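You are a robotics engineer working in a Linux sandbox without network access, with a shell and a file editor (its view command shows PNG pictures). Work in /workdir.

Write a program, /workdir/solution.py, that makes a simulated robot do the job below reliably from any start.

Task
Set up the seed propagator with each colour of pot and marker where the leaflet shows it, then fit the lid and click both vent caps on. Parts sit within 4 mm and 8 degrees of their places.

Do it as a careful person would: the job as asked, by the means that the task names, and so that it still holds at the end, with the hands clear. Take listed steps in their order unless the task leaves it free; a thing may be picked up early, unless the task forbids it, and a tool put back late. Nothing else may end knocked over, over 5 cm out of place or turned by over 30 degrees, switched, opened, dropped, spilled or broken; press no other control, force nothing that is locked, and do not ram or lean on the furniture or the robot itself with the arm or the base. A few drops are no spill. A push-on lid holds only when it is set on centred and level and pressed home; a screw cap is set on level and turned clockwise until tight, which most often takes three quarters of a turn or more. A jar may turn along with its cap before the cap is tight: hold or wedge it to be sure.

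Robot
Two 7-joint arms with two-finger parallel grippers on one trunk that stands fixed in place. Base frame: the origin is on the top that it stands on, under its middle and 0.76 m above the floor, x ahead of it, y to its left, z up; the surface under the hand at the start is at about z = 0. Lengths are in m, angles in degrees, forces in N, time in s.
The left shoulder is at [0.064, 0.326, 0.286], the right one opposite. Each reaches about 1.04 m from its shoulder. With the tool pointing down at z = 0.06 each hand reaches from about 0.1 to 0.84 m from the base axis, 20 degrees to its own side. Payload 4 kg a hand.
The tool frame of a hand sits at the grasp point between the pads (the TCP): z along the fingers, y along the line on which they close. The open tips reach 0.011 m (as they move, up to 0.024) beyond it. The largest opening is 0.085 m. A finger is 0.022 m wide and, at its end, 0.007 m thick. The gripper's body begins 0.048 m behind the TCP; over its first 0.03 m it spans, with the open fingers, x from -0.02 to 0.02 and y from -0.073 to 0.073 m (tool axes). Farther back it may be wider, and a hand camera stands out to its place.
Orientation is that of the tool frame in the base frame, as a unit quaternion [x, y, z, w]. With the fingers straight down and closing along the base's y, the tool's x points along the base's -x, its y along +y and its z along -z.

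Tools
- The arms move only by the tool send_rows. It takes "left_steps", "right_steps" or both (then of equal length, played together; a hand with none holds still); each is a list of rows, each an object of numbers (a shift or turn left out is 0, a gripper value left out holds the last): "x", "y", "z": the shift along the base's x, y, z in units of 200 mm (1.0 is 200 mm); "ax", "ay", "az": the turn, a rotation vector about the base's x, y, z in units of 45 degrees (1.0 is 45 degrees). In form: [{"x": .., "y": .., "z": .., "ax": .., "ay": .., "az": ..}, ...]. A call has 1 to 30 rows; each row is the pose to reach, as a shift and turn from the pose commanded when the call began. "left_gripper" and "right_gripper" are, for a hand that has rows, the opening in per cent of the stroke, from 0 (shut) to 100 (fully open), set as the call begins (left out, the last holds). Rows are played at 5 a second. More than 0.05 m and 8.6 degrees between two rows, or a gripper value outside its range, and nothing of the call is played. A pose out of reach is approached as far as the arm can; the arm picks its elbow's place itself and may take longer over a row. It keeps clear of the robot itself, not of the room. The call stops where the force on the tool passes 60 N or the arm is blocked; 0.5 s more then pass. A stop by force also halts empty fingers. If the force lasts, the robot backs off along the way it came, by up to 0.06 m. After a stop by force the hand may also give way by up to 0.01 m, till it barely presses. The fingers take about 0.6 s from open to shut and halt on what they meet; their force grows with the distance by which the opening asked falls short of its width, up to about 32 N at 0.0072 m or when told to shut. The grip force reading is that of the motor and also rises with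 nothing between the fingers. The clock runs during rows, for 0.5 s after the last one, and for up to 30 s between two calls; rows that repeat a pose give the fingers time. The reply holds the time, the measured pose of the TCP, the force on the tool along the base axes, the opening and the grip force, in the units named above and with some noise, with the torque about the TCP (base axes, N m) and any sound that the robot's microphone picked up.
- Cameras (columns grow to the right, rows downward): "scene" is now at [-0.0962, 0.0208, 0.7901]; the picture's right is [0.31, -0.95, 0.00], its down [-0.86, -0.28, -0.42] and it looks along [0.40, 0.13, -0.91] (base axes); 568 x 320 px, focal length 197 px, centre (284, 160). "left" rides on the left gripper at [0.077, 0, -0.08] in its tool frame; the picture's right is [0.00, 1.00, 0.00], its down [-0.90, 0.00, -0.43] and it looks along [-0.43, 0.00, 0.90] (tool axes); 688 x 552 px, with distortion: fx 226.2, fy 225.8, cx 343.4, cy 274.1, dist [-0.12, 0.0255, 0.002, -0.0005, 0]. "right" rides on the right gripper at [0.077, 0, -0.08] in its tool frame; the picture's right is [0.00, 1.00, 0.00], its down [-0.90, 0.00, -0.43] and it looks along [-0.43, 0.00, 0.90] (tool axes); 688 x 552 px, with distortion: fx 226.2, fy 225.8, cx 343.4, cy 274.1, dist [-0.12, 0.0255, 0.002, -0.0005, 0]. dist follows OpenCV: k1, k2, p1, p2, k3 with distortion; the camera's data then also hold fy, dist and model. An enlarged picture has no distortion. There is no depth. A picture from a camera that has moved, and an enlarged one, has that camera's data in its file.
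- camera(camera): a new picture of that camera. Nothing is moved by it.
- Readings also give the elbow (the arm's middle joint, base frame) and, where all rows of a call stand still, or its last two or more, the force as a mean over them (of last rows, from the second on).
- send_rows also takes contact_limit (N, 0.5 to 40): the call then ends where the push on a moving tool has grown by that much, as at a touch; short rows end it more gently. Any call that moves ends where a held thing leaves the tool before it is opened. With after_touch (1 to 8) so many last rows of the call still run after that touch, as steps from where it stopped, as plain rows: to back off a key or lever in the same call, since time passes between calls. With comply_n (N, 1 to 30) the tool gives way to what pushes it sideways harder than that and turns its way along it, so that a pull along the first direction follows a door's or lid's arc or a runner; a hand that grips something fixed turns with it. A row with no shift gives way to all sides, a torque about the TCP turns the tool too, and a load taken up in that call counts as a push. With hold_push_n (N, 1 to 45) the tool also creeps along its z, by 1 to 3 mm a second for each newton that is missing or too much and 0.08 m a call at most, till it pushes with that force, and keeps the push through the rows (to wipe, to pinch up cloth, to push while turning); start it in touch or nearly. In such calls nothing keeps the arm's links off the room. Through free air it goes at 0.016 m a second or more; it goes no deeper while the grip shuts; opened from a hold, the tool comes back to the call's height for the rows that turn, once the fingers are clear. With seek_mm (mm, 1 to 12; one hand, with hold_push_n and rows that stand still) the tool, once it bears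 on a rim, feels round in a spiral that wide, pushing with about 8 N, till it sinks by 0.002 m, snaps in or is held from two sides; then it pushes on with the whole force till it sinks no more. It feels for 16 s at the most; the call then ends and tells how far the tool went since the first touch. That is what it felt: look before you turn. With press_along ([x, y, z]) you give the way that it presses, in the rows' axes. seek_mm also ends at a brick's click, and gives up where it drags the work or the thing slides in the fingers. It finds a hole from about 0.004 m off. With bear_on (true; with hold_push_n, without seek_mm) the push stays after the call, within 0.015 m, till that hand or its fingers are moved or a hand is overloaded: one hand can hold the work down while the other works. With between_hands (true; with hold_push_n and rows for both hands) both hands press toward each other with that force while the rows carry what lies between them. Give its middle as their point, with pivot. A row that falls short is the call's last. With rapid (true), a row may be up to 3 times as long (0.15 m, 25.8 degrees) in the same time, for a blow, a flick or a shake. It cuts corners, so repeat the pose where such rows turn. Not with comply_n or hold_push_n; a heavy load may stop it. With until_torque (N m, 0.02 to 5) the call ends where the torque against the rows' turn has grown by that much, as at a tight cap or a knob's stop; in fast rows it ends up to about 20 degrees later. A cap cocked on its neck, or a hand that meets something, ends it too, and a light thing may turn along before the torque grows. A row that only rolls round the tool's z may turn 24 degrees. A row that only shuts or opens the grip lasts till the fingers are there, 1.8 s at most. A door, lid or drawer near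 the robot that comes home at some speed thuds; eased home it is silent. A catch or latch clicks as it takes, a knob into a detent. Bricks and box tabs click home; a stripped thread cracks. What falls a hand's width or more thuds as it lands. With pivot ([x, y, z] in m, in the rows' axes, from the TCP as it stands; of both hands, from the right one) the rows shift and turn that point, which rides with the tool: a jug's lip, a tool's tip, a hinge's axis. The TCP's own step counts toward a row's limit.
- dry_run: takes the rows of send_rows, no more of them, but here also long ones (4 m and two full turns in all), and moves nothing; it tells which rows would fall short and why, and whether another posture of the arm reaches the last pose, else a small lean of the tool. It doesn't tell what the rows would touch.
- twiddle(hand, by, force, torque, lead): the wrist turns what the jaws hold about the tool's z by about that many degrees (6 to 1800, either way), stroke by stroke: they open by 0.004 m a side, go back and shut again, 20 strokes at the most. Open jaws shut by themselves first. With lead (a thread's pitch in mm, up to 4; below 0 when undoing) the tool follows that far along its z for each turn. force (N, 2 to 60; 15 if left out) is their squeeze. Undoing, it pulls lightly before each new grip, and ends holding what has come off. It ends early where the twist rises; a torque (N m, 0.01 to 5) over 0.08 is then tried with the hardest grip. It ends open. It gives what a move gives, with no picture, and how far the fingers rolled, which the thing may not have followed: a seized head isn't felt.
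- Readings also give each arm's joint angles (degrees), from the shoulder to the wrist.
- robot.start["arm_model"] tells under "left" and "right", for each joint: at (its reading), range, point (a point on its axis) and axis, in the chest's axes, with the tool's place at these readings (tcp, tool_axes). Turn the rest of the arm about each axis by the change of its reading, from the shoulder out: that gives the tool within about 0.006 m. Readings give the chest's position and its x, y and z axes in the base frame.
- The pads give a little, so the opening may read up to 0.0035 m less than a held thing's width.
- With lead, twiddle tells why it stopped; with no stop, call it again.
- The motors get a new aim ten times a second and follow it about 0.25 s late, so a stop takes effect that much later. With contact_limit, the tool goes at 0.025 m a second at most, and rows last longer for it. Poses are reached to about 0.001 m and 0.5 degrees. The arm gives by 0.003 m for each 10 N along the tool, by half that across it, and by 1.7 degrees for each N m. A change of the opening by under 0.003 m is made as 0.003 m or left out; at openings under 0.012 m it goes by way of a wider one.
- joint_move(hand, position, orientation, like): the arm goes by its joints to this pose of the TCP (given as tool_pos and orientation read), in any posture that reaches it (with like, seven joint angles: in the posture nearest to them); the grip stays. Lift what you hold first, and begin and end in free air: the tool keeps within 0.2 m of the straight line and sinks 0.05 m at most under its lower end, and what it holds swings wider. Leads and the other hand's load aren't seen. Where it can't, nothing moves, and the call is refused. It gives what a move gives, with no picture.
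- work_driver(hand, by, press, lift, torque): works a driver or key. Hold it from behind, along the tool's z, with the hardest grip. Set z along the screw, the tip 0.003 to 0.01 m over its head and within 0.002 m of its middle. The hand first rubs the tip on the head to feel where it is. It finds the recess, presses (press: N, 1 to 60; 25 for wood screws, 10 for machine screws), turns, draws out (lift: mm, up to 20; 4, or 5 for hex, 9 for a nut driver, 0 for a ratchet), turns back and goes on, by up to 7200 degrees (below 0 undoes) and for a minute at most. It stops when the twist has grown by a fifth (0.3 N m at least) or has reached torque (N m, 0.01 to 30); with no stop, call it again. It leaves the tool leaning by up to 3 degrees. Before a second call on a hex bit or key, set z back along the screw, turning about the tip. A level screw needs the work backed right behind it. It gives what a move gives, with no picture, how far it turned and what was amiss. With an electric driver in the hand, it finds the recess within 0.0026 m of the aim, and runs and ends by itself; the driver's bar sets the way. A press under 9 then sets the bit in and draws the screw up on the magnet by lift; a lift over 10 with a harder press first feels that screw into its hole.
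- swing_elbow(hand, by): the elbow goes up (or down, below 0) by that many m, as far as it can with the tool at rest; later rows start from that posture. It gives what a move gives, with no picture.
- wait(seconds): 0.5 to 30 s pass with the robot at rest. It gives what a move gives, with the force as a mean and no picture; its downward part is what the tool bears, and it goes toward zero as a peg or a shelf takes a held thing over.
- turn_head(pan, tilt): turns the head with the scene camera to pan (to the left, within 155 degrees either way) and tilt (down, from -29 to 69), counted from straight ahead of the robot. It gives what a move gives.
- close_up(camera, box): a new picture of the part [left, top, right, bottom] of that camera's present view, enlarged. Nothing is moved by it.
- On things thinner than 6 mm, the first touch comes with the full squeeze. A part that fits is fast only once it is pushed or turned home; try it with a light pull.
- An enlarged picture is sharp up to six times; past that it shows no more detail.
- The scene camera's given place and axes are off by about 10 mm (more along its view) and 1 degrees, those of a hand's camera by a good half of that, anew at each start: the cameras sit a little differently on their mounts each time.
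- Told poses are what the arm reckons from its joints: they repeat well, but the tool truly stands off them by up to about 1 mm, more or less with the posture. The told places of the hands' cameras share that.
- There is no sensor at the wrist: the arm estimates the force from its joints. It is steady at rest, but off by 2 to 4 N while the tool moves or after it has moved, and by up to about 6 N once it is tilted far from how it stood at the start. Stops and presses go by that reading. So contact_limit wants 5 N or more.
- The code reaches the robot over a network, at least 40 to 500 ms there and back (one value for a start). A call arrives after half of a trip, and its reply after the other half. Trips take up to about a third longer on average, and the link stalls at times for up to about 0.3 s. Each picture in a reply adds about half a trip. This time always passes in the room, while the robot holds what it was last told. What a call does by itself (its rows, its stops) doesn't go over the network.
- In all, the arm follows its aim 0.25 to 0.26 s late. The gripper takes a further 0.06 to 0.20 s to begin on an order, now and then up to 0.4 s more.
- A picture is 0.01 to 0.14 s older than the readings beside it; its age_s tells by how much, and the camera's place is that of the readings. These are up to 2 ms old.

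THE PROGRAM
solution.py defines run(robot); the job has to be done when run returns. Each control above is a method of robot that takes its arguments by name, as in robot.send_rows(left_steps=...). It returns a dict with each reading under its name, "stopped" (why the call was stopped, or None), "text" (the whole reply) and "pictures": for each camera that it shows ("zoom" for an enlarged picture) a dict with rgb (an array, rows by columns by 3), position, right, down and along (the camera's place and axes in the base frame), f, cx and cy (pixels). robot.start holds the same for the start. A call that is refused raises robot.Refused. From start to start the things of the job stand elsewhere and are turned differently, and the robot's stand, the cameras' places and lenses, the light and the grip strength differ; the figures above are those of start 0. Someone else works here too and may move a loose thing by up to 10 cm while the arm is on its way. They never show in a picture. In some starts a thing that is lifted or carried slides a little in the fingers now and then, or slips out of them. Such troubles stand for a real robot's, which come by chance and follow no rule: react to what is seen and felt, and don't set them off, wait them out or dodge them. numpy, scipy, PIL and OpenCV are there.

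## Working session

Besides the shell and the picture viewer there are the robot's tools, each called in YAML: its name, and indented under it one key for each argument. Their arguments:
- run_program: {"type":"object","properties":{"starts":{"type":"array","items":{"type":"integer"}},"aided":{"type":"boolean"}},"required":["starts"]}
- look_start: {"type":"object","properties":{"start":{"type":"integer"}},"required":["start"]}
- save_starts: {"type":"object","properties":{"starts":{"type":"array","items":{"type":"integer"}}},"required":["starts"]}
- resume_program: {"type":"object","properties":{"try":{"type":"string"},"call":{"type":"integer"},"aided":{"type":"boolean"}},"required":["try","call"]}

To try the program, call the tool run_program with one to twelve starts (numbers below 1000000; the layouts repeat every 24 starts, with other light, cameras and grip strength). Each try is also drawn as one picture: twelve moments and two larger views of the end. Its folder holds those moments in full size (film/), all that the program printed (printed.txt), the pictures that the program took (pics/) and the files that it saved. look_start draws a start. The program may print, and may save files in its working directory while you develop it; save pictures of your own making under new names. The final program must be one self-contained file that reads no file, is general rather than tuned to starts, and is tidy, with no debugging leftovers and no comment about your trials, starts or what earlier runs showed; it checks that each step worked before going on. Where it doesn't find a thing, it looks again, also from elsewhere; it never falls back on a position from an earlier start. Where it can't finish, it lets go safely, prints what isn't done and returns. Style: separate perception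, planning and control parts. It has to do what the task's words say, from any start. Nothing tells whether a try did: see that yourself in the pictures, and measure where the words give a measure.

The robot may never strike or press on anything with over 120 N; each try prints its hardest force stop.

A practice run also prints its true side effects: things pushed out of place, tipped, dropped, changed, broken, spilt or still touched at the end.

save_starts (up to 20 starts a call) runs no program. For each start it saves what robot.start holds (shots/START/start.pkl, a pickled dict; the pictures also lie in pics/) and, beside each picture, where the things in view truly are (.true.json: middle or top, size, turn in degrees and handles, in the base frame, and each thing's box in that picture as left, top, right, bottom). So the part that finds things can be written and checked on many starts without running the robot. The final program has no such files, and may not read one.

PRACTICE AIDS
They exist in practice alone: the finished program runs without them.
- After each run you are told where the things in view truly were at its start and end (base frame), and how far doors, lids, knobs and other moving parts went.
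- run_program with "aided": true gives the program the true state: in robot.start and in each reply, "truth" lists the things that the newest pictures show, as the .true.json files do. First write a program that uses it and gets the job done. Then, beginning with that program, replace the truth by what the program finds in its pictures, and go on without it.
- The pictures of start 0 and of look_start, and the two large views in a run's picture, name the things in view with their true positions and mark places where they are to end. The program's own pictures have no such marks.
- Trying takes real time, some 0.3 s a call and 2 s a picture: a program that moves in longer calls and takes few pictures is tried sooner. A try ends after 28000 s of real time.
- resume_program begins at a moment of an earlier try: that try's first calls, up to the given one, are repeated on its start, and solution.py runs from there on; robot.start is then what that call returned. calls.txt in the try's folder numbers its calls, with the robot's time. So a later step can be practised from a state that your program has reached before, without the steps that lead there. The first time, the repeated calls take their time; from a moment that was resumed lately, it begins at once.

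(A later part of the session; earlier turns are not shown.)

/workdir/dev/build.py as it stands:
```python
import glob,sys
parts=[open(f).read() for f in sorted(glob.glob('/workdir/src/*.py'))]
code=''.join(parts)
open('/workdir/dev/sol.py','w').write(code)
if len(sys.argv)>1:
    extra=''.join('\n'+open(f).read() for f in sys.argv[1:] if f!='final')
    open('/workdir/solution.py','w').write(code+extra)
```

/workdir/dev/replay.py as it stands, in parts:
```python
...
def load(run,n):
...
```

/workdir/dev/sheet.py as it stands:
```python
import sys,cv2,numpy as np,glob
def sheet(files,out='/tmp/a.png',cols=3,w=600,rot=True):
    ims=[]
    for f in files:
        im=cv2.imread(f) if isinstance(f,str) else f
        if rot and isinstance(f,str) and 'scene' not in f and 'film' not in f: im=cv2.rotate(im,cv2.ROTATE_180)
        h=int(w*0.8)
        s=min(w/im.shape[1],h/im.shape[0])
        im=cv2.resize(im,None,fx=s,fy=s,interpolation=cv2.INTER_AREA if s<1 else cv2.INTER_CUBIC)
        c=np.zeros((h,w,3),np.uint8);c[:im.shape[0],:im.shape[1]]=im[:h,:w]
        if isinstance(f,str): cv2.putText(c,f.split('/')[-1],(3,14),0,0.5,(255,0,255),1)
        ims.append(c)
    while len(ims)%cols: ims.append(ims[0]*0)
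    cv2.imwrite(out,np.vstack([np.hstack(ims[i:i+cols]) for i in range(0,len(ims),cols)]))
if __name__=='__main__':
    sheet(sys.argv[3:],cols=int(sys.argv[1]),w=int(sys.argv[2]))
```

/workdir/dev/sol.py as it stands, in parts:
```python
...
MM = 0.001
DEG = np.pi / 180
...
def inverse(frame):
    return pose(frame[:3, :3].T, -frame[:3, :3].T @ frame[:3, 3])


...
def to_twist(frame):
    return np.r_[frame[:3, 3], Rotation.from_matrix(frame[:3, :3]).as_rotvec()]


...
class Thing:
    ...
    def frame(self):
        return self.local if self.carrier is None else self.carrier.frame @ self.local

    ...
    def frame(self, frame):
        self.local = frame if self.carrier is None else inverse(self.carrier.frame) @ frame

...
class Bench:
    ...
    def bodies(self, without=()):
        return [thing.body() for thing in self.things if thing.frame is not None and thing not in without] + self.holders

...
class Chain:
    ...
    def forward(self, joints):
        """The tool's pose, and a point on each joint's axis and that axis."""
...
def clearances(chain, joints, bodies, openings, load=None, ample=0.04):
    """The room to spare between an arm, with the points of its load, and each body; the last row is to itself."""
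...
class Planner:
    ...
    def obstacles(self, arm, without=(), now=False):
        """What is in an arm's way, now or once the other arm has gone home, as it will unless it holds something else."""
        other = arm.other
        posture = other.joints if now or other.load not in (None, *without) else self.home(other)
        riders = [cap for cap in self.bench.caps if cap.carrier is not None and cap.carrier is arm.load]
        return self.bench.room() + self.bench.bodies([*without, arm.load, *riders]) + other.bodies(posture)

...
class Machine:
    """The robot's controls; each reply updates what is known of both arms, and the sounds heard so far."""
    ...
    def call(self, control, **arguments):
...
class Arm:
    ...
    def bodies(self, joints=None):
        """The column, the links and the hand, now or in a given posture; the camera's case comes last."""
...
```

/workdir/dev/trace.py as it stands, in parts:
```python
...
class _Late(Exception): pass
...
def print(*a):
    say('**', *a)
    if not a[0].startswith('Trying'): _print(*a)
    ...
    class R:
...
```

```bash
cd /workdir; python3 - <<'E'
import json
d=json.load(open('shots/1/pics/000_scene.true.json')) if __import__('os').path.exists('shots/1/pics/000_scene.true.json') else None
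print(json.dumps(d)[:3000])
E
ls shots/1 shots/1/pics
```

```text
{"time_s": 0.0, "things": [{"name": "propagator base", "centre": [0.238, -0.109, 0.017], "size": [0.204, 0.25, 0.034], "yaw": 85.0, "tilt": 0, "foot_top_z": [0.0, 0.034], "box": [255, 138, 362, 251]}, {"name": "yellow seed pot", "centre": [0.344, 0.277, 0.037], "size": [0.056, 0.056, 0.054], "yaw": -172.0, "tilt": 0, "foot_top_z": [0.01, 0.064], "box": [176, 102, 199, 128]}, {"name": "lettuce plant marker", "centre": [0.391, 0.141, 0.05], "size": [0.038, 0.003, 0.08], "yaw": -90.0, "tilt": 0, "foot_top_z": [0.01, 0.09], "box": [231, 103, 246, 119]}, {"name": "blue seed pot", "centre": [0.186, 0.332, 0.027], "size": [0.056, 0.056, 0.054], "yaw": -156.0, "tilt": 0, "foot_top_z": [0.0, 0.054], "box": [134, 148, 159, 173]}, {"name": "kale plant marker", "centre": [0.39, 0.265, 0.05], "size": [0.038, 0.003, 0.08], "yaw": -90.0, "tilt": 0, "foot_top_z": [0.01, 0.09], "box": [189, 91, 203, 108]}, {"name": "white seed pot", "centre": [0.142, 0.141, 0.037], "size": [0.056, 0.056, 0.054], "yaw": 34.0, "tilt": 0, "foot_top_z": [0.01, 0.064], "box": [194, 181, 217, 206]}, {"name": "leek plant marker", "centre": [0.392, 0.079, 0.05], "size": [0.038, 0.003, 0.08], "yaw": -90.0, "tilt": 0, "foot_top_z": [0.01, 0.09], "box": [253, 108, 267, 124]}, {"name": "red seed pot", "centre": [0.319, 0.172, 0.037], "size": [0.056, 0.056, 0.054], "yaw": -123.0, "tilt": 0, "foot_top_z": [0.01, 0.064], "box": [209, 120, 230, 145]}, {"name": "pea plant marker", "centre": [0.391, 0.203, 0.05], "size": [0.038, 0.003, 0.08], "yaw": -90.0, "tilt": 0, "foot_top_z": [0.01, 0.09], "box": [210, 97, 224, 113]}, {"name": "propagator lid", "centre": [0.26, -0.351, 0.074], "size": [0.19, 0.236, 0.127], "yaw": 88.0, "tilt": 0, "foot_top_z": [0.01,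 0.137], "box": [355, 145, 462, 262]}, {"name": "vent cap", "centre": [0.342, 0.051, 0.018], "size": [0.038, 0.038, 0.016], "yaw": 174.0, "tilt": 0, "foot_top_z": [0.01, 0.026], "box": [258, 134, 272, 149]}, {"name": "vent cap", "centre": [0.121, 0.058, 0.016], "size": [0.038, 0.038, 0.016], "yaw": 117.0, "tilt": 27, "foot_top_z": [-0.003, 0.035], "box": [227, 206, 243, 222]}, {"name": "sorrel drawer", "centre": [0.603, -0.145, 0.376], "handles": [[0.54, -0.145, 0.376]], "moves": "slides", "axis": [-1.0, 0.0, 0.0], "now": 0.0, "shut_open": [0.0, 0.1], "box": [346, 0, 412, 17]}, {"name": "fennel drawer", "centre": [0.603, -0.002, 0.376], "handles": [[0.54, -0.002, 0.376]], "moves": "slides", "axis": [-1.0, 0.0, 0.0], "now": 0.0, "shut_open": [0.0, 0.1]}, {"name": "cosmos drawer", "centre": [0.603, 0.284, 0.376], "handles": [[0.54, 0.284, 0.376]], "moves": "slides", "axis": [-1.0, 0.0, 0.0], "now": 0.0, "shut_open": [0.0, 0.1]}, {"name": "leaflet", "centre": [0.558, -0.15, 0.133], "size": [0.42, 0.193, 0.265], "yaw": -89.0, "tilt": 0, "foot_top_z": [0.0, 0.265], "box": [276, 4, 450, 145]}]}
shots/1:
pics
start.pkl

shots/1/pics:
000_left.json
000_left.png
000_left.true.json
000_right.json
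000_right.png
000_right.true.json
000_scene.json
000_scene.png
000_scene.true.json
```

View /workdir/runs/016_start166/film.png

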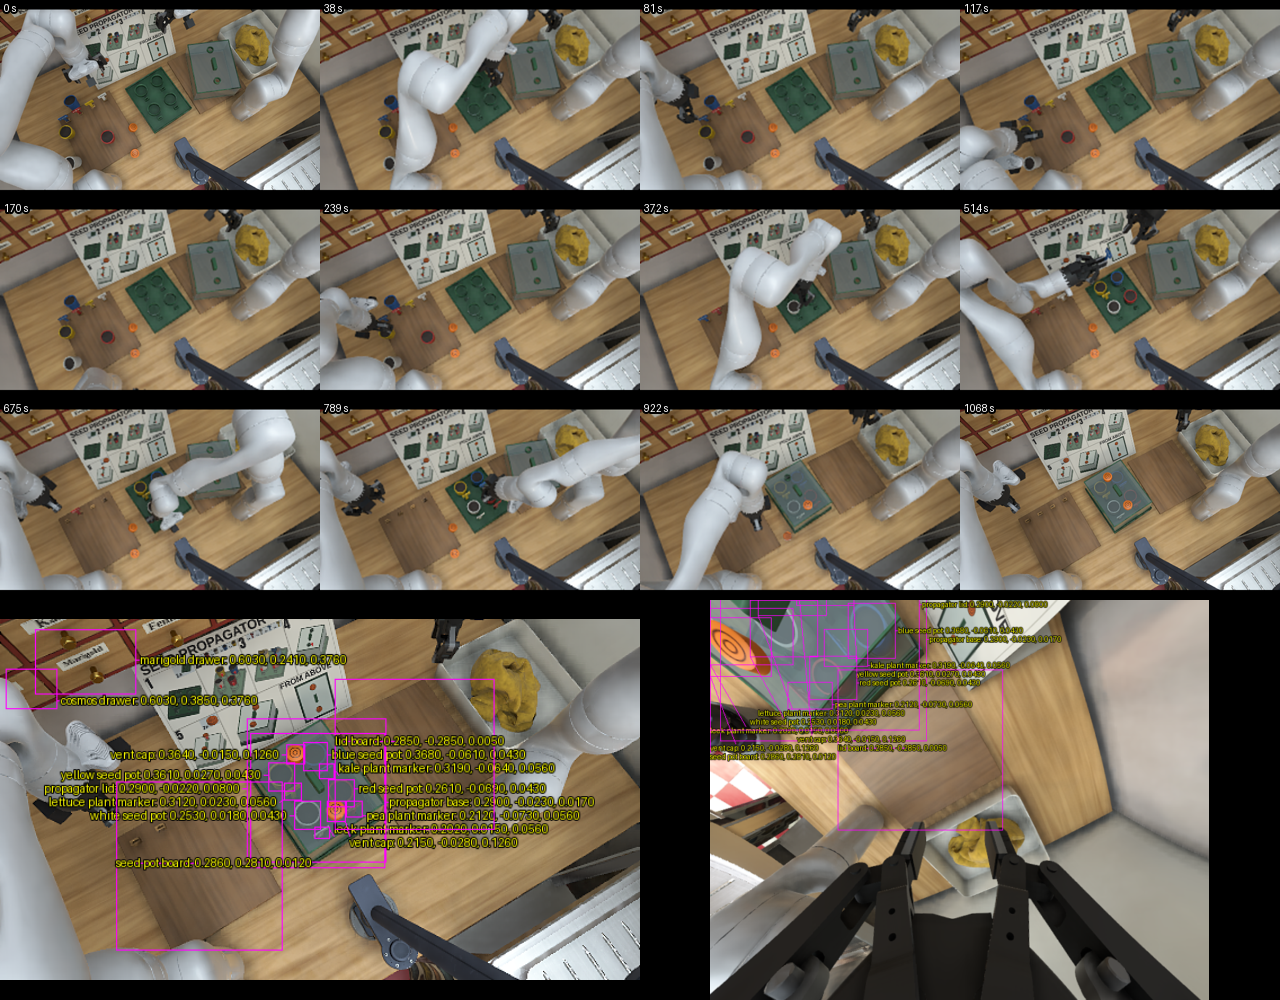

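```bash
cd /workdir; awk -F'[][ ]' '$2>=528 && $2<=560' runs/016_start166/log.txt | cut -c1-220; sed -n '536,546p' runs/016_start166/calls.txt | cut -c1-330; cat dev/replay.py dev/show.py
```

```text
[529 935s 1148r]   locate vent cap 2 True q0.87 t0.82 n189 err [ 0.4 -1.4  0.1] tilt 180.0/180
[532 940s 1152r]   locate vent cap 2 True q0.84 t0.63 n177 err [ 0.2 -1.2  0.1] tilt 180.0/180
[533 942s 1154r]   seize right lean -150 tool tilt 30 open 37.6 N 42.9
[535 944s 1157r]   held q0.88 t0.84 n149 fits 1 change [-0.3 -0.4  0.5  0.3 -0.  -0. ] err [ 0.6 -2.  -0.4] tilt 179.7/180
[535 944s 1158r] HANDOVER vent cap 2 from right to w38 l0 cost 75
[542 970s 1186r]   STOP joint_move stopped (left hand): the arm was blocked (upper arm on something outside); the commanded pose is now the measured one
[542 970s 1186r] ** Trying again: the left arm stopped on its way: stopped (left hand): the arm was blocked (upper arm on something outside); the commanded pose is now the measured one.
[543 970s 1187r]   held q0.83 t0.47 n142 fits 14 change [ 0.6  0.8 -2.  -0.3  0.1  0. ] err [-0.8 -2.3 -1.1] tilt 95.4/95
[543 970s 1188r] HANDOVER vent cap 2 from right to w38 l-15 cost 73
[550 989s 1209r]   held q0.88 t0.86 n256 fits 2 change [-1.8  2.1  2.9  0.6 -0.3  0. ] err [0.1 0.4 1.1] tilt 99.1/99
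[553 993s 1214r]   held q0.87 t0.81 n257 fits 1 change [ 0.3 -0.3 -0.2 -0.3  0.2 -0. ] err [-0.   0.1  0.8] tilt 98.9/99
[555 996s 1217r]   held q0.88 t0.78 n256 fits 1 change [-0.1  0.2  0.3 -0.1 -0.1  0. ] err [-0.1  0.3  1. ] tilt 98.8/99
[557 998s 1220r]   seize left lean -15 tool tilt 92 open 37.6 N 42.8
536 947.0 s joint_move
537 948.3 s joint_move
538 952.5 s joint_move
539 956.6 s joint_move
540 960.9 s joint_move
541 965.3 s joint_move
542 969.9 s joint_move
543 970.1 s close_up
544 974.5 s joint_move
545 977.4 s joint_move
546 979.8 s joint_move
"""rebuild the job state and picture of a traced run"""
import pickle,glob,cv2,numpy as np,os
from sol import *
import fake
np.set_printoptions(precision=1,suppress=True,linewidth=200)
def yaw_of(T): return np.arctan2(T[1, 0], T[0, 0])
def tw(T): return to_twist(T)/np.repeat([MM,DEG],3)
_jobs={}
def numbers(run): return sorted(int(f[-8:-4]) for f in glob.glob(f'/workdir/runs/{run}/p[0-9]*.pkl'))
def load(run,n):
    d=pickle.load(open(f'/workdir/runs/{run}/p{n:04d}.pkl','rb'))
    k=int(run.split('start')[1])%24
    if run not in _jobs:
        j=_jobs[run]=Job(fake.Stub(k))
        for a in j.arms:
            import json
            dd=json.load(open(f'/workdir/runs/{run}/pics/000_{a.side}.json'));dd['rgb']=cv2.imread(f'/workdir/runs/{run}/pics/000_{a.side}.png')[:,:,::-1]
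            j.eyes.gains[a]=Picture(dd).white_balance()
    j=_jobs[run];b=j.bench;by={t.name:t for t in b.things}
    for t in b.things: t.carrier=None;t.local,t.lost=d['things'][t.name]
    for a in j.arms:
        a.frame,a.joints,a.opening,ld=d['arms'][a.side];a.load=by.get(ld)
        if a.load: a.load.ride_on(a);a.hold=Hold(a.opening,0,0)
    arm=[a for a in j.arms if a.side==d['side']][0];j.eyes.mounts[arm]=d['mount'];b.ends=d['ends'] if isinstance(d['ends'],tuple) else (d['ends']['right'],d['ends']['left'])
    b.holders=[Body('holder',f,[HOLDER]) for f in d['holders']]
    data=dict(d['data']);data['rgb']=cv2.imdecode(data.pop('png'),1)
    j.by,j.truth,j.wide=by,d['truth'],data.get('dist') is not None
    return j,arm,j.eyes.picture(arm,data)
def true_frames(j,th):
    ts=j.truth.get('caps',[]) if th.shape is CAP else [j.truth[th.name]] if th.name in j.truth else []
    out=[]
    for t in ts:
        c=np.array(t['centre'])
        if th.shape is LEAFLET: out.append(shift(*c)@turn(Z,t['yaw']*DEG)@shift(0,-.026,0)@turn(X,-27*DEG)@shift(*-th.shape.middle))
        else: out.append(fake.true_frame(th,t))
    return out
def bgr(pic): return cv2.rotate((np.clip(pic.rgb[:,:,::-1],0,1)*255).astype(np.uint8),cv2.ROTATE_180)
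def grey(m): return cv2.rotate(cv2.cvtColor((np.clip(m,0,1)*255).astype(np.uint8),cv2.COLOR_GRAY2BGR),cv2.ROTATE_180)
"""show.py run,n,name ... : overlay of the fit (green = matched, red = not) on stored pictures"""
import sys;sys.path.insert(0,'/workdir/dev')
from replay import *
from sheet import sheet
def marked(p,th,frame,screens,s=1.5):
    im=cv2.resize((np.clip(p.rgb[:,:,::-1],0,1)*255).astype(np.uint8),None,fx=s,fy=s,interpolation=cv2.INTER_CUBIC)
    o=contour(th.shape,frame,p,screens)
    if len(o[0])>5:
        _,off,sharp,tint,pix=match(o,th.colour,frame,p,.8*MM);clear=sharp*(.6+.4*tint);pix=pix[0]
        good=(clear>.3)&(np.abs(off)<max(.45*MM/pix,1)+.3)
        for (u,v),k,c in zip(p.project(move(frame,o[0])),good,clear):
            cv2.circle(im,(int(((u+.5)*s-.5)*16),int(((v+.5)*s-.5)*16)),26,(0,255,0) if k else (255,0,255) if c>.3 else (0,0,255),-1,cv2.LINE_AA,4)
    return cv2.rotate(im,cv2.ROTATE_180)
if __name__=='__main__':
    ims=[]
    for run,n,name in [a.split(',') for a in sys.argv[1:]]:
        n=max(k for k in numbers(run) if k<=int(n));j,a,p=load(run,n);th=j.by[name];th.lost=False
        if th.frame is None: th.frame=true_frames(j,th)[0]
        f=j.eyes.resting(th,[p],th.frame,5*MM,2*MM) if th.carrier is None else j.eyes.fit(th,[p],th.frame,stiffness(3*MM,4*DEG),5*MM)
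        print(run,n,name,round(f.quality,2),f.count,move(f.frame,th.shape.middle)/MM,tilt_of(f.frame)/DEG,j.truth.get(name,{}).get('centre'))
        ims.append(marked(p,th,f.frame,j.bench.bodies([o for o in j.bench.things if o is th or o.lost])))
    sheet(ims,'/tmp/a.png',min(len(ims),2 if len(ims)<5 else 3),800 if len(ims)<5 else 620)
```

```bash
cd /workdir; awk -F'[][ ]' '$2>=385 && $2<=600' runs/016_start160/log.txt | cut -c1-190 | head -90
```

```text
[389 778s 894r]   spot vent cap 1 err [ 0.9 -0.9 -2.1] tilt 151.6/29 zooms 1
[394 791s 901r]   locate base True q0.98 t0.97 n329 err [0.2 1.  0.3] tilt 0.0/0 yaw -88.2/-88.0
[395 791s 902r]   locate red pot True q0.98 t0.94 n183 err [-0.2  0.7  0. ] tilt 0.0/0
[396 791s 903r]   locate white pot True q0.99 t0.93 n196 err [0.6 0.8 0.4] tilt 0.0/0
[397 791s 904r]   locate blue pot True q1.00 t0.92 n161 err [-0.4  0.4  0. ] tilt 0.0/0
[398 791s 905r]   locate yellow pot True q0.97 t0.93 n165 err [0.8 0.3 0.1] tilt 0.0/0
[399 791s 906r]   locate red marker True q0.99 t0.85 n106 err [-0.4  1.5 -0.6] tilt 0.0/0 yaw -88.3/-88.0
[400 791s 907r]   locate white marker True q1.00 t0.90 n98 err [-0.4  0.3  0.7] tilt 0.0/0 yaw -88.0/-88.0
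[401 791s 908r]   locate blue marker True q0.95 t0.57 n115 err [-0.4  1.2 -0.3] tilt 0.0/0 yaw -88.2/-88.0
[402 791s 909r]   locate yellow marker True q0.98 t0.66 n114 err [-0.2  0.   0.5] tilt 0.0/0 yaw -88.6/-88.0
[402 791s 909r] INSPECT True [(0.7, 0.0), (0.3, 0.0), (0.6, 0.0), (1.1, 0.0), (1.3, 0.1), (0.2, 0.1), (1.0, 0.1), (0.8, 0.4)]
[402 791s 911r]   grasp right w38 gap 7.0 cost 667
[402 791s 912r]   grasp left w38 gap 7.0 cost 66
[402 791s 913r]   grasp right w38 gap 7.0 cost 128
[402 791s 913r] take vent cap 1 to None [280. 300.  12.]
[402 791s 914r]   grasp right w38 gap 7.0 cost 128
[409 816s 926r]   locate vent cap 1 True q0.88 t0.82 n168 err [ 0.8 -0.5 -1.5] tilt 151.4/29
[412 822s 930r]   locate vent cap 1 True q0.88 t0.59 n168 err [ 0.8 -0.4 -1.2] tilt 152.1/29
[413 824s 931r]   seize right lean -150 tool tilt 7 open 37.9 N 35.6
[415 826s 935r]   held q0.83 t0.05 n173 fits 14 change [-0.5 -0.1 -0.2  0.6  0.3 -0. ] err [ 0.2 -0.6 -0.1] tilt 152.4/29
[415 826s 935r] HANDOVER vent cap 1 from right to w38 l15 cost 18
[420 840s 949r]   REFUSED left [ -9.7  24.5   5.5 111.8 -23.1  89.5  64.3] [-30.2  49.    0.  115.5 -46.2 106.8  80.7] [324.3 234.7 290.3] [('right hand', 66, 58)]
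[420 840s 949r] ** Trying again: joint_move was refused: it found no way there; nothing moved.
[420 840s 950r]   grasp left w38 gap 7.0 cost 69
[421 840s 952r]   held q0.84 t0.49 n139 fits 4 change [-1.  -0.1 -1.4  0.3  0.6 -0.1] err [ 0.1 -0.8  0.9] tilt 96.7/85
[421 840s 953r] HANDOVER vent cap 1 from right to w38 l15 cost 25
[427 855s 970r]   held FAILED 0.6688396349413298 err [-0.1 -0.7  0.3] tilt 99.3/82
[429 859s 974r] ** Trying again: the vent cap 1 cannot be made out in the hand.
[429 859s 974r]   grasp right w38 gap 7.0 cost 116
[430 859s 976r]   held q0.85 t0.48 n134 fits 2 change [ 0.8  0.4  0.1 -0.3 -0.8  0. ] err [-0.4 -0.8 -0.5] tilt 98.6/82
[430 859s 977r] HANDOVER vent cap 1 from right to w38 l30 cost 115
[437 875s 995r]   held FAILED 0.7165354330708661 err [-0.2 -0.8 -0.3] tilt 98.6/82
[439 879s 998r] ** Trying again: the vent cap 1 cannot be made out in the hand.
[439 879s 999r]   grasp left w38 gap 7.0 cost 76
[440 879s 1001r]   held q0.74 t0.08 n133 fits 14 change [-2.6  0.5 -2.   0.3  2.6 -0. ] err [-0.7 -2.6  2.1] tilt 101.1/82
[440 879s 1002r] HANDOVER vent cap 1 from right to w38 l15 cost 42
[447 895s 1019r]   held FAILED 0.6549019607843137 err [-0.6 -2.4  1.9] tilt 101.1/82
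[449 899s 1022r] ** Trying again: the vent cap 1 cannot be made out in the hand.
[449 899s 1023r]   grasp right w38 gap 7.0 cost 133
[450 899s 1025r]   held q0.85 t0.50 n135 fits 3 change [ 2.3 -0.7  2.4 -0.3 -2.5  0.1] err [-0.1 -0.3 -0.4] tilt 98.7/82
[450 899s 1026r] HANDOVER vent cap 1 from right to w38 l30 cost 108
[457 916s 1043r]   held FAILED 0.7041884816753927 err [ 0.1 -0.7 -0.2] tilt 98.7/82
[459 919s 1047r] ** Trying again: the vent cap 1 cannot be made out in the hand.
[459 919s 1048r]   grasp left w38 gap 7.0 cost 80
[460 919s 1050r]   held q0.73 t0.08 n134 fits 14 change [-2.3  0.6 -1.9  0.4  2.6 -0. ] err [-0.5 -2.4  1.9] tilt 101.2/82
[460 919s 1051r] HANDOVER vent cap 1 from right to w38 l30 cost 44
[468 950s 1085r]   held q0.72 t0.12 n278 fits 14 change [ 2.4 -0.2  3.8 -0.5 -2.7 -0.1] err [0.6 1.  0. ] tilt 108.0/72
[471 955s 1091r]   held q0.79 t0.07 n281 fits 14 change [ 0.1  0.2  0.5  0.1 -0.1 -0. ] err [0.7 1.5 0. ] tilt 108.0/72
[473 958s 1096r]   held FAILED 0.6853333333333333 err [0.7 1.5 0. ] tilt 108.0/72
[475 962s 1100r] ** Trying again: the vent cap 1 cannot be made out in the hand.
[475 962s 1100r]   grasp left w38 gap 7.0 cost 85
[476 962s 1102r]   held q0.86 t0.54 n132 fits 1 change [-0.7 -1.1 -1.6  0.2  1.1 -0.1] err [ 0.8 -0.4 -0.2] tilt 108.7/72
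[476 962s 1103r] HANDOVER vent cap 1 from right to w38 l-15 cost 60
[483 982s 1125r]   held FAILED 0.6392156862745099 err [-0.2  0.1 -0.2] tilt 99.4/82
[485 986s 1129r] ** Trying again: the vent cap 1 cannot be made out in the hand.
[485 986s 1129r]   grasp left w38 gap 7.0 cost 80
[486 986s 1132r]   held q0.75 t0.08 n138 fits 14 change [ 0.7  0.6 -0.3 -0.1 -0.9  0. ] err [-0.6 -0.4 -0.8] tilt 98.6/82
[486 986s 1133r] HANDOVER vent cap 1 from right to w38 l30 cost 66
[495 1012s 1162r]   held q0.74 t0.07 n265 fits 14 change [ 0.3  0.1  1.5 -0.  -0.3  0. ] err [-0.   0.7 -0.5] tilt 120.7/59
[498 1017s 1168r]   held q0.77 t0.06 n263 fits 14 change [ 0.3  0.2 -0.1 -0.  -0.   0. ] err [-0.3  0.8 -0.4] tilt 120.7/59
[500 1020s 1172r]   held q0.78 t0.09 n244 fits 14 change [-0.1 -0.1  0.6 -0.   0.1 -0. ] err [ 0.1  2.1 -0.6] tilt 120.7/59
[502 1025s 1177r]   seize left lean 30 tool tilt 95 open 37.2 N 35.0
[510 1046s 1201r]   held FAILED 0.7071320182094083 err [ 0.  -0.2  2.1] tilt 0.2/180
[510 1046s 1201r] ** Trying again: the vent cap 1 cannot be made out in the hand.
[510 1046s 1201r]   grasp left w38 gap 7.0 cost 99
[515 1058s 1212r] take lid to base [282.2  88.   16.7]
[515 1058s 1213r]   grasp left w16 gap 7.0 cost 4
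[520 1068s 1220r]   locate lid True q0.97 t0.94 n369 err [-0.1  0.4 -0.6] tilt 0.0/0 yaw -16.5/-16.0
[523 1074s 1225r]   locate lid True q0.95 t0.77 n354 err [-0.3  0.5 -0.9] tilt 0.0/0 yaw -16.6/-16.0
[524 1076s 1227r]   seize left lean 0 tool tilt 0 open 16.0 N 36.2
[529 1086s 1240r]   held q0.93 t0.75 n246 fits 1 change [-0.3 -0.7 -0.4 -0.2  0.1 -0.2] err [ 0.2  0.2 -0.6] tilt 0.3/0 yaw 91.6/92.0
[532 1092s 1249r]   locate base True q0.83 t0.72 n355 err [3.1 0.7 0.2] tilt 0.0/0 yaw -87.5/-88.0
[536 1104s 1261r]   held q0.95 t0.74 n243 fits 1 change [ 0.6  0.8  0.7  0.2 -0.1 -0.1] err [ 0.3  1.3 -0.7] tilt 0.5/0 yaw 92.5/93.0
[537 1106s 1263r]   near [-0.4 -0.9 14.6 -0.4 -0.1  0.1]
[539 1110s 1269r]   push 10 {'rows': 8} [-1.6  0.1 -0.6 -0.3  0.1 -0.6] [-6.0, -2.4, 7.0]
[540 1112s 1272r]   push 22  [-1.7 -0.  -0.7 -0.3  0.3 -0.6] [-8.2, 0.0, 19.1]
[543 1116s 1277r]   locate lid True q0.97 t0.90 n367 err [ 0.2  1.1 -0.5] tilt 0.0/0 yaw 91.9/92.0
[543 1116s 1277r] PLACED lid 1.1 mm 0.6 deg
[543 1116s 1277r] scan [279.8 299.8   0. ] [ 0.  0. -1.] ['vent cap 1']
[547 1122s 1284r]   spot vent cap 1 err [-0.3  0.4  1.9] tilt 180.0/180 zooms 1
[547 1122s 1284r] take vent cap 1 to lid [209.2  84.6 117.9]
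[547 1122s 1285r]   grasp left w38 gap 7.0 cost 168
[552 1135s 1293r]   locate vent cap 1 True q0.93 t0.54 n191 err [-0.4  0.4  0. ] tilt 180.0/180
[555 1142s 1298r]   locate vent cap 1 True q0.88 t0.45 n185 err [-0.2  0.2  0.4] tilt 180.0/180
[556 1144s 1300r]   seize left lean -165 tool tilt 15 open 37.9 N 35.3
[558 1146s 1303r]   held q0.87 t0.66 n158 fits 1 change [ 0.2 -0.1  0.3 -0.1  0.5  0. ] err [-0.8 -0.1  0.5] tilt 179.7/180
[558 1146s 1304r] HANDOVER vent cap 1 from left to w38 l0 cost 73
[566 1168s 1326r]   held q0.93 t0.86 n260 fits 1 change [ 0.1  0.8  1.8 -0.3 -0.1  0. ] err [ 0.8 -1.6 -0.1] tilt 88.4/88
[569 1173s 1332r]   held q0.91 t0.83 n259 fits 1 change [ 0.2  0.2  0.2  0.1 -0.   0. ] err [ 0.9 -1.8 -0.4] tilt 88.4/88
[571 1176s 1335r]   held q0.93 t0.76 n258 fits 1 change [ 0.1 -0.1 -0.2  0.1 -0.1 -0. ] err [ 0.7 -1.7 -0.3] tilt 88.2/88
```

```bash
cd /workdir; grep -n "vent cap 1" runs/016_start160/log.txt | head -12 | cut -c1-170; python3 dev/show.py "016_start160,389,vent cap 1" "016_start160,409,vent cap 1" "016_start160,412,vent cap 1" "016_start160,427,vent cap 1"
```

```text
15:[52 94s 183r]   spot vent cap 1 err [-1.7  1.   0.6] tilt 29.2/29 zooms 1
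171:[357 712s 830r] scan [251.3 230.    0. ] [ 0.  0. -1.] ['vent cap 1']
172:[361 719s 836r]   spot vent cap 1 err [0.3 0.8 1.6] tilt 29.9/29 zooms 1
184:[383 766s 884r] scan [252.3 229.8   0. ] [ 0.  0. -1.] ['vent cap 1']
185:[389 778s 894r]   spot vent cap 1 err [ 0.9 -0.9 -2.1] tilt 151.6/29 zooms 1
199:[402 791s 913r] take vent cap 1 to None [280. 300.  12.]
201:[409 816s 926r]   locate vent cap 1 True q0.88 t0.82 n168 err [ 0.8 -0.5 -1.5] tilt 151.4/29
202:[412 822s 930r]   locate vent cap 1 True q0.88 t0.59 n168 err [ 0.8 -0.4 -1.2] tilt 152.1/29
205:[415 826s 935r] HANDOVER vent cap 1 from right to w38 l15 cost 18
210:[421 840s 953r] HANDOVER vent cap 1 from right to w38 l15 cost 25
212:[429 859s 974r] ** Trying again: the vent cap 1 cannot be made out in the hand.
215:[430 859s 977r] HANDOVER vent cap 1 from right to w38 l30 cost 115
016_start160 389 vent cap 1 1.0 250 [252.9 227.2  16.4] 28.887133186309637 None
016_start160 409 vent cap 1 0.88 168 [252.8 228.5  14.5] 151.41988483855886 None
016_start160 412 vent cap 1 0.91 174 [252.8 228.6  15.1] 152.44505879176256 None
016_start160 427 vent cap 1 0.66 264 [377.8  23.7 240. ] 98.12010689206775 None
```

View /tmp/a.png

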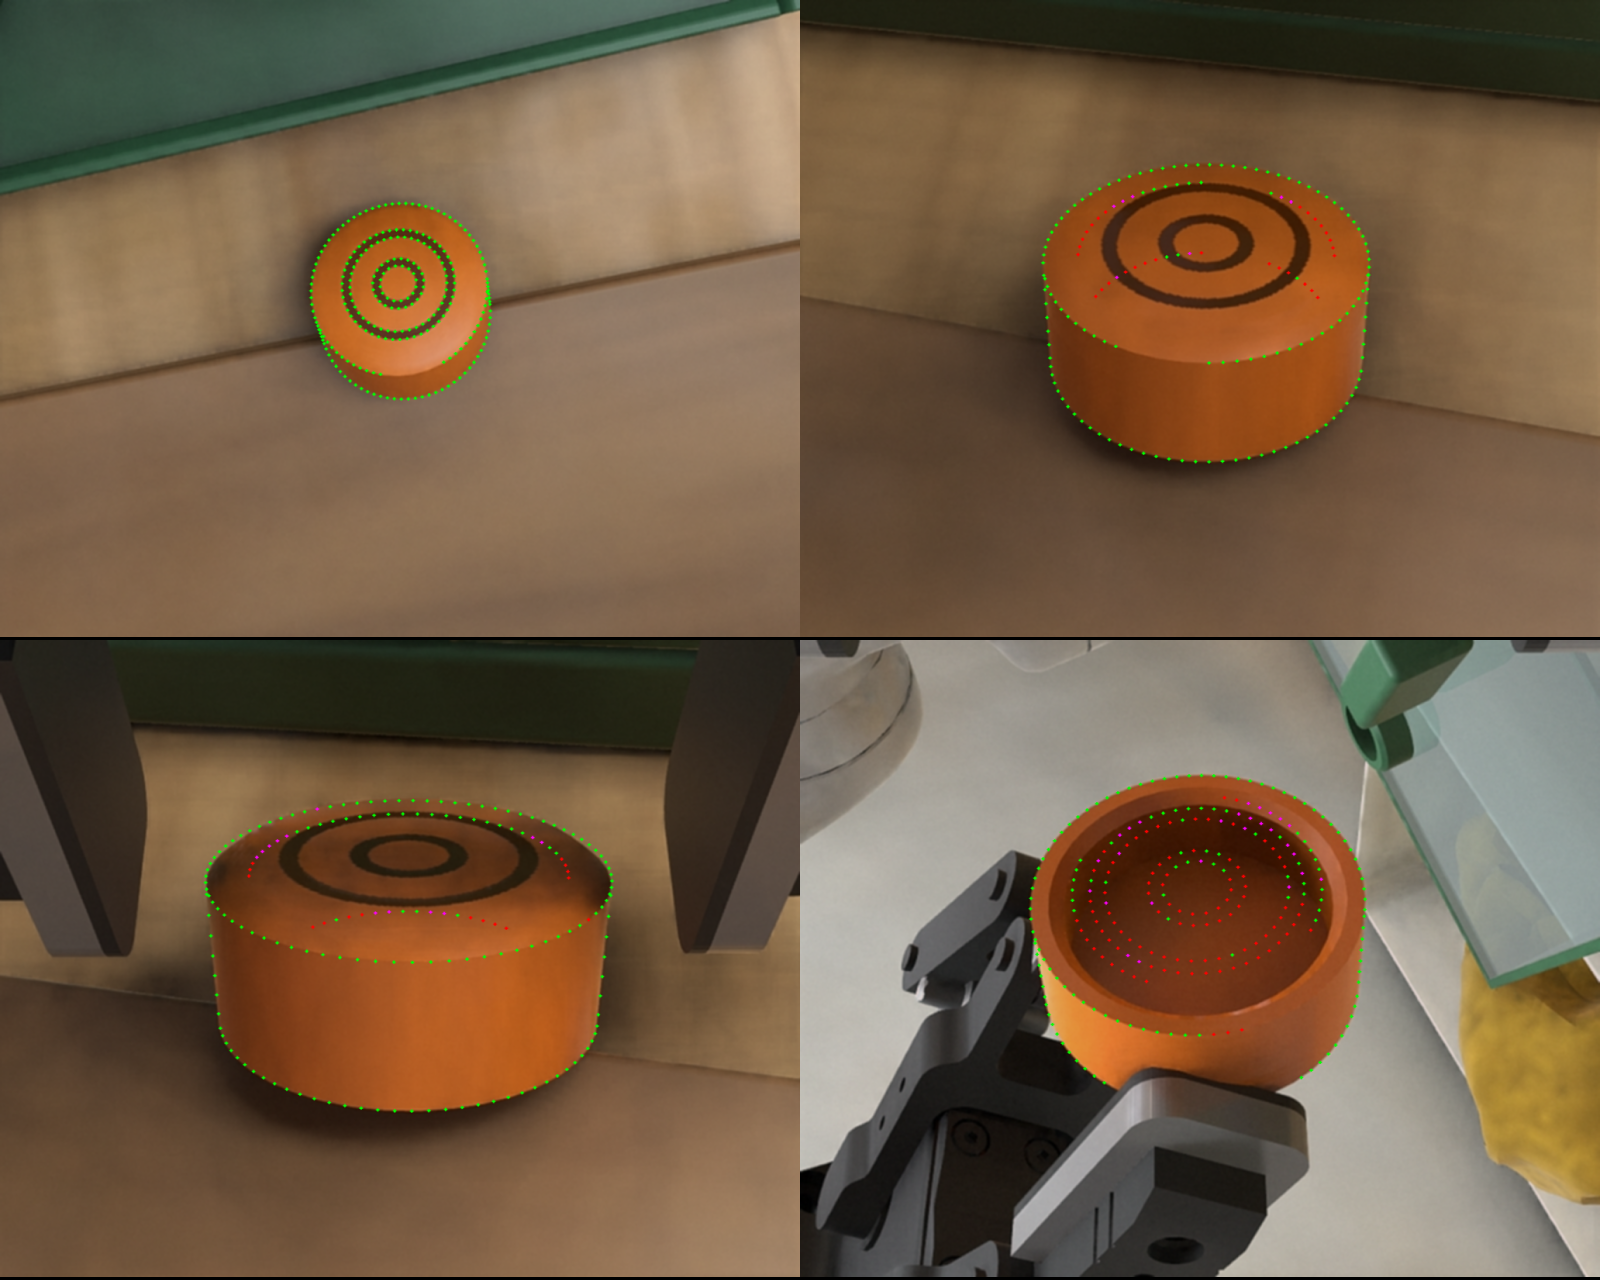

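```bash
cd /workdir; cat > /tmp/u.py <<'E'
import sys;sys.path.insert(0,'/workdir/dev')
from replay import *
for n in (535,543):
    j,a,p=load('016_start166',n)
    for arm in j.arms:
        t,pts,ax=arm.chain.forward(arm.joints[None]); print(n,arm.side,np.degrees(arm.joints),'tool',t[0,:3,3]/MM,'z',t[0,:3,2]*10); print((pts[0]/MM).round().tolist())
    l=j.arms[0]; bs=j.planner.obstacles(l,now=True); r=clearances(l.chain,l.joints[None],bs,[l.opening],ample=.1)
    print([(b,round(x[0]/MM)) for b,x in zip([b.name for b in bs]+['self'],r) if x[0]<.06]); print(j.bench.ends)
E
python3 /tmp/u.py; ls runs/016_start166/film; ls runs/016_start166/pics | sed -n '1,3p;$p'
```

```text
535 left [  24.2   -0.6   24.2  108.4    0.4   72.2 -114.7] tool [359.9 329.9 300.6] z [ -0.   0. -10.]
[[60.0, 330.0, 157.0], [62.0, 335.0, 286.0], [63.0, 342.0, 496.0], [61.0, 336.0, 707.0], [259.0, 330.0, 643.0], [360.0, 329.0, 610.0], [360.0, 330.0, 443.0]]
535 right [78.8 51.4 -2.  69.2  6.3 88.9  7.4] tool [165.1 106.3 120.1] z [ 0.  -5.  -8.7]
[[60.0, -330.0, 157.0], [65.0, -331.0, 286.0], [104.0, -171.0, 417.0], [129.0, -9.0, 548.0], [151.0, 170.0, 443.0], [165.0, 260.0, 389.0], [165.0, 177.0, 243.0]]
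[('right arm', -1), ('right arm', 0)]
(np.float64(-0.6899999999999986), np.float64(0.6000000000000014))
543 left [ 80.9 -32.4  94.4 127.5 -47.9  67.4  64.8] tool [339.8 200.8 400.9] z [ 1.3 -9.6 -2.4]
[[60.0, 330.0, 157.0], [65.0, 331.0, 286.0], [54.0, 443.0, 463.0], [37.0, 549.0, 644.0], [211.0, 514.0, 534.0], [298.0, 498.0, 476.0], [321.0, 337.0, 435.0]]
543 right [ 13.1  19.8  -0.4 123.9 -76.6  54.6 135.2] tool [379.8   0.3 250.1] z [ 0.   8.2 -5.8]
[[60.0, -330.0, 157.0], [61.0, -335.0, 286.0], [132.0, -325.0, 484.0], [200.0, -303.0, 682.0], [318.0, -268.0, 514.0], [380.0, -253.0, 428.0], [380.0, -116.0, 332.0]]
[('left wall', -8), ('blackboard', -43)]
(np.float64(-0.6899999999999986), np.float64(0.6000000000000014))
00_0s.png
01_38s.png
02_81s.png
03_117s.png
04_170s.png
05_239s.png
06_372s.png
07_514s.png
08_675s.png
09_789s.png
10_922s.png
11_1068s.png
000_left.json
000_left.png
000_right.json
645_zoom.png
```

```bash
cd /workdir
cat > solution.py <<'E'
def run(robot):
    for k in ("clock","left_joint angles","left_tool_pos","left_orientation","right_joint angles","text"): print(k, robot.start.get(k))
E
```

```text
(no output)
```

resume_program:
  try: "016_start166"
  call: 541
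  aided: true

```text
start 166: the program ran to its end; ended at 965 s after 0 calls; force stops 0; side effects: seed vent is still touched; picture: runs/017_start166/film.png
truly, at the start (base frame, m): propagator base middle [0.29, -0.023, 0.017], turned -85.0 degrees; yellow seed pot middle [0.34, 0.395, 0.037], turned 153.0 degrees; lettuce plant marker middle [0.402, 0.254, 0.05], turned -87.0 degrees; blue seed pot middle [0.456, 0.327, 0.032], turned -58.0 degrees; kale plant marker middle [0.396, 0.378, 0.05], turned -87.0 degrees; white seed pot middle [0.214, 0.424, 0.032], turned -126.0 degrees; leek plant marker middle [0.405, 0.192, 0.05], turned -87.0 degrees; red seed pot middle [0.235, 0.25, 0.037], turned 122.0 degrees; pea plant marker middle [0.399, 0.316, 0.05], turned -87.0 degrees; propagator lid middle [0.278, -0.295, 0.074], turned -112.0 degrees; vent cap middle [0.126, 0.183, 0.014], turned 111.0 degrees; vent cap middle [0.228, 0.14, 0.015], turned 13.0 degrees; sorrel drawer middle [0.603, -0.045, 0.376], slid to 0.0 (shut 0.0, open 0.1); fennel drawer middle [0.603, 0.099, 0.376], slid to 0.0 (shut 0.0, open 0.1); leaflet middle [0.561, -0.013, 0.133], turned -92.0 degrees; cosmos drawer middle [0.603, 0.385, 0.376], slid to 0.0 (shut 0.0, open 0.1)
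truly, at the end (base frame, m): propagator base middle [0.29, -0.023, 0.017], turned -85.0 degrees; yellow seed pot middle [0.361, 0.027, 0.043], turned 155.0 degrees; lettuce plant marker middle [0.312, 0.023, 0.056], turned -85.0 degrees; blue seed pot middle [0.368, -0.061, 0.043], turned -70.0 degrees; kale plant marker middle [0.319, -0.064, 0.056], turned 95.0 degrees; white seed pot middle [0.253, 0.018, 0.043], turned -173.0 degrees; leek plant marker middle [0.202, 0.015, 0.056], turned -85.0 degrees; red seed pot middle [0.26, -0.069, 0.043], turned 112.0 degrees; pea plant marker middle [0.212, -0.073, 0.056], turned -85.0 degrees; propagator lid middle [0.29, -0.022, 0.08], turned -85.0 degrees; vent cap middle [0.379, 0.022, 0.243], turned 4.0 degrees; vent cap middle [0.215, -0.028, 0.126], turned 48.0 degrees; leaflet middle [0.561, -0.013, 0.133], turned -92.0 degrees; seed pot board middle [0.286, 0.281, 0.012], turned -87.0 degrees; fennel drawer middle [0.603, 0.099, 0.376], slid to 0.0 (shut 0.0, open 0.1); marigold drawer middle [0.603, 0.241, 0.376], slid to 0.0 (shut 0.0, open 0.1)
truly, parts that move: sorrel drawer slides from 0 (shut) to 100 (open) mm: 0 at the start, 0 to 0 on the way, 0 at the end; fennel drawer slides from 0 (shut) to 100 (open) mm: 0 at the start, 0 to 0 on the way, 0 at the end; cosmos drawer slides from 0 (shut) to 100 (open) mm: 0 at the start, 0 to 0 on the way, 0 at the end; marigold drawer slides from 0 (shut) to 100 (open) mm: 0 at the start, 0 to 0 on the way, 0 at the end
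clock 965.3
left_joint angles [-4.3, 37.9, 6.1, 120.5, -48.4, 86.3, 23.8]
left_tool_pos [0.2855, 0.1352, 0.2162]
left_orientation [0.808, 0.154, -0.373, 0.429]
right_joint angles [13.1, 19.8, -0.4, 123.9, -76.6, 54.6, 135.2]
text clock: 965.3
left_tool_pos: [0.2855, 0.1352, 0.2162]
left_orientation: [0.808, 0.154, -0.373, 0.429]
left_ft_force: [2.6, 0.5, 3.2]
left_moment: [0.24, 0.15, -0.17]
left_grip_width: 0.0468
left_finger_force: 0.1
left_joint angles: [-4.3, 37.9, 6.1, 120.5, -48.4, 86.3, 23.8]
left_elbow: [0.3179, 0.355, 0.6171]
right_tool_pos: [0.3797, 0.0, 0.2503]
right_orientation: [0.627, 0.628, 0.326, -0.325]
right_ft_force: [-2.0, 0.6, 0.1]
right_moment: [-0.05, -0.23, -0.37]
right_grip_width: 0.0376
right_finger_force: 42.9
right_joint angles: [13.1, 19.8, -0.4, 123.9, -76.6, 54.6, 135.2]
right_elbow: [0.2, -0.3031, 0.682]
chest position: [-0.0001, 0.0002, 0.2858]
chest axes: [[1.0, 0.0, 0.0], [0.0, 1.0, 0.0], [0.0, 0.0, 1.0]]
```

```bash
cd /workdir; cat > dev/x5.py <<'E'
def run(robot):
    np.set_printoptions(precision=1, suppress=True, linewidth=200)
    m = Machine(robot); L, R = m.arms
    a = np.radians([-4.3, 37.9, 6.1, 120.5, -48.4, 86.3, 23.8]); b = np.radians([-13.8, 50.7, 0.07, 124.5, -64.7, 91.0, 70.0])
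    def rows(js):
        sc = np.repeat([0.2, 45 * DEG], 3); out = []
        for T in L.chain.forward(js)[0]:
            t = np.r_[T[:3, 3] - L.frame[:3, 3], to_twist(T @ inverse(L.frame))[3:]] / sc
            out.append(dict(zip(("x", "y", "z", "ax", "ay", "az"), t.tolist())))
        return out
    js = np.linspace(a, b, 11)[1:]
    bs = R.bodies()
    r = clearances(L.chain, js, bs, [L.opening], ample=.2)
    print([b_.name for b_ in bs]); print(r / MM)
    print('DRY', robot.dry_run(left_steps=rows(js))['text'][:900])
    for j in js[1::2]:
        T = L.chain.forward(j[None])[0][0]
        try:
            rep = m.call("joint_move", hand='left', position=T[:3, 3].tolist(), orientation=Rotation.from_matrix(T[:3, :3]).as_quat().tolist(), like=np.degrees(j).tolist())
            print(np.degrees(j), '->', np.degrees(L.joints), rep['stopped'], rep['clock'])
            if rep['stopped']: break
        except Trouble as e: print(np.degrees(j), e)
E
python3 dev/build.py dev/x5.py
```

```text
(no output)
```

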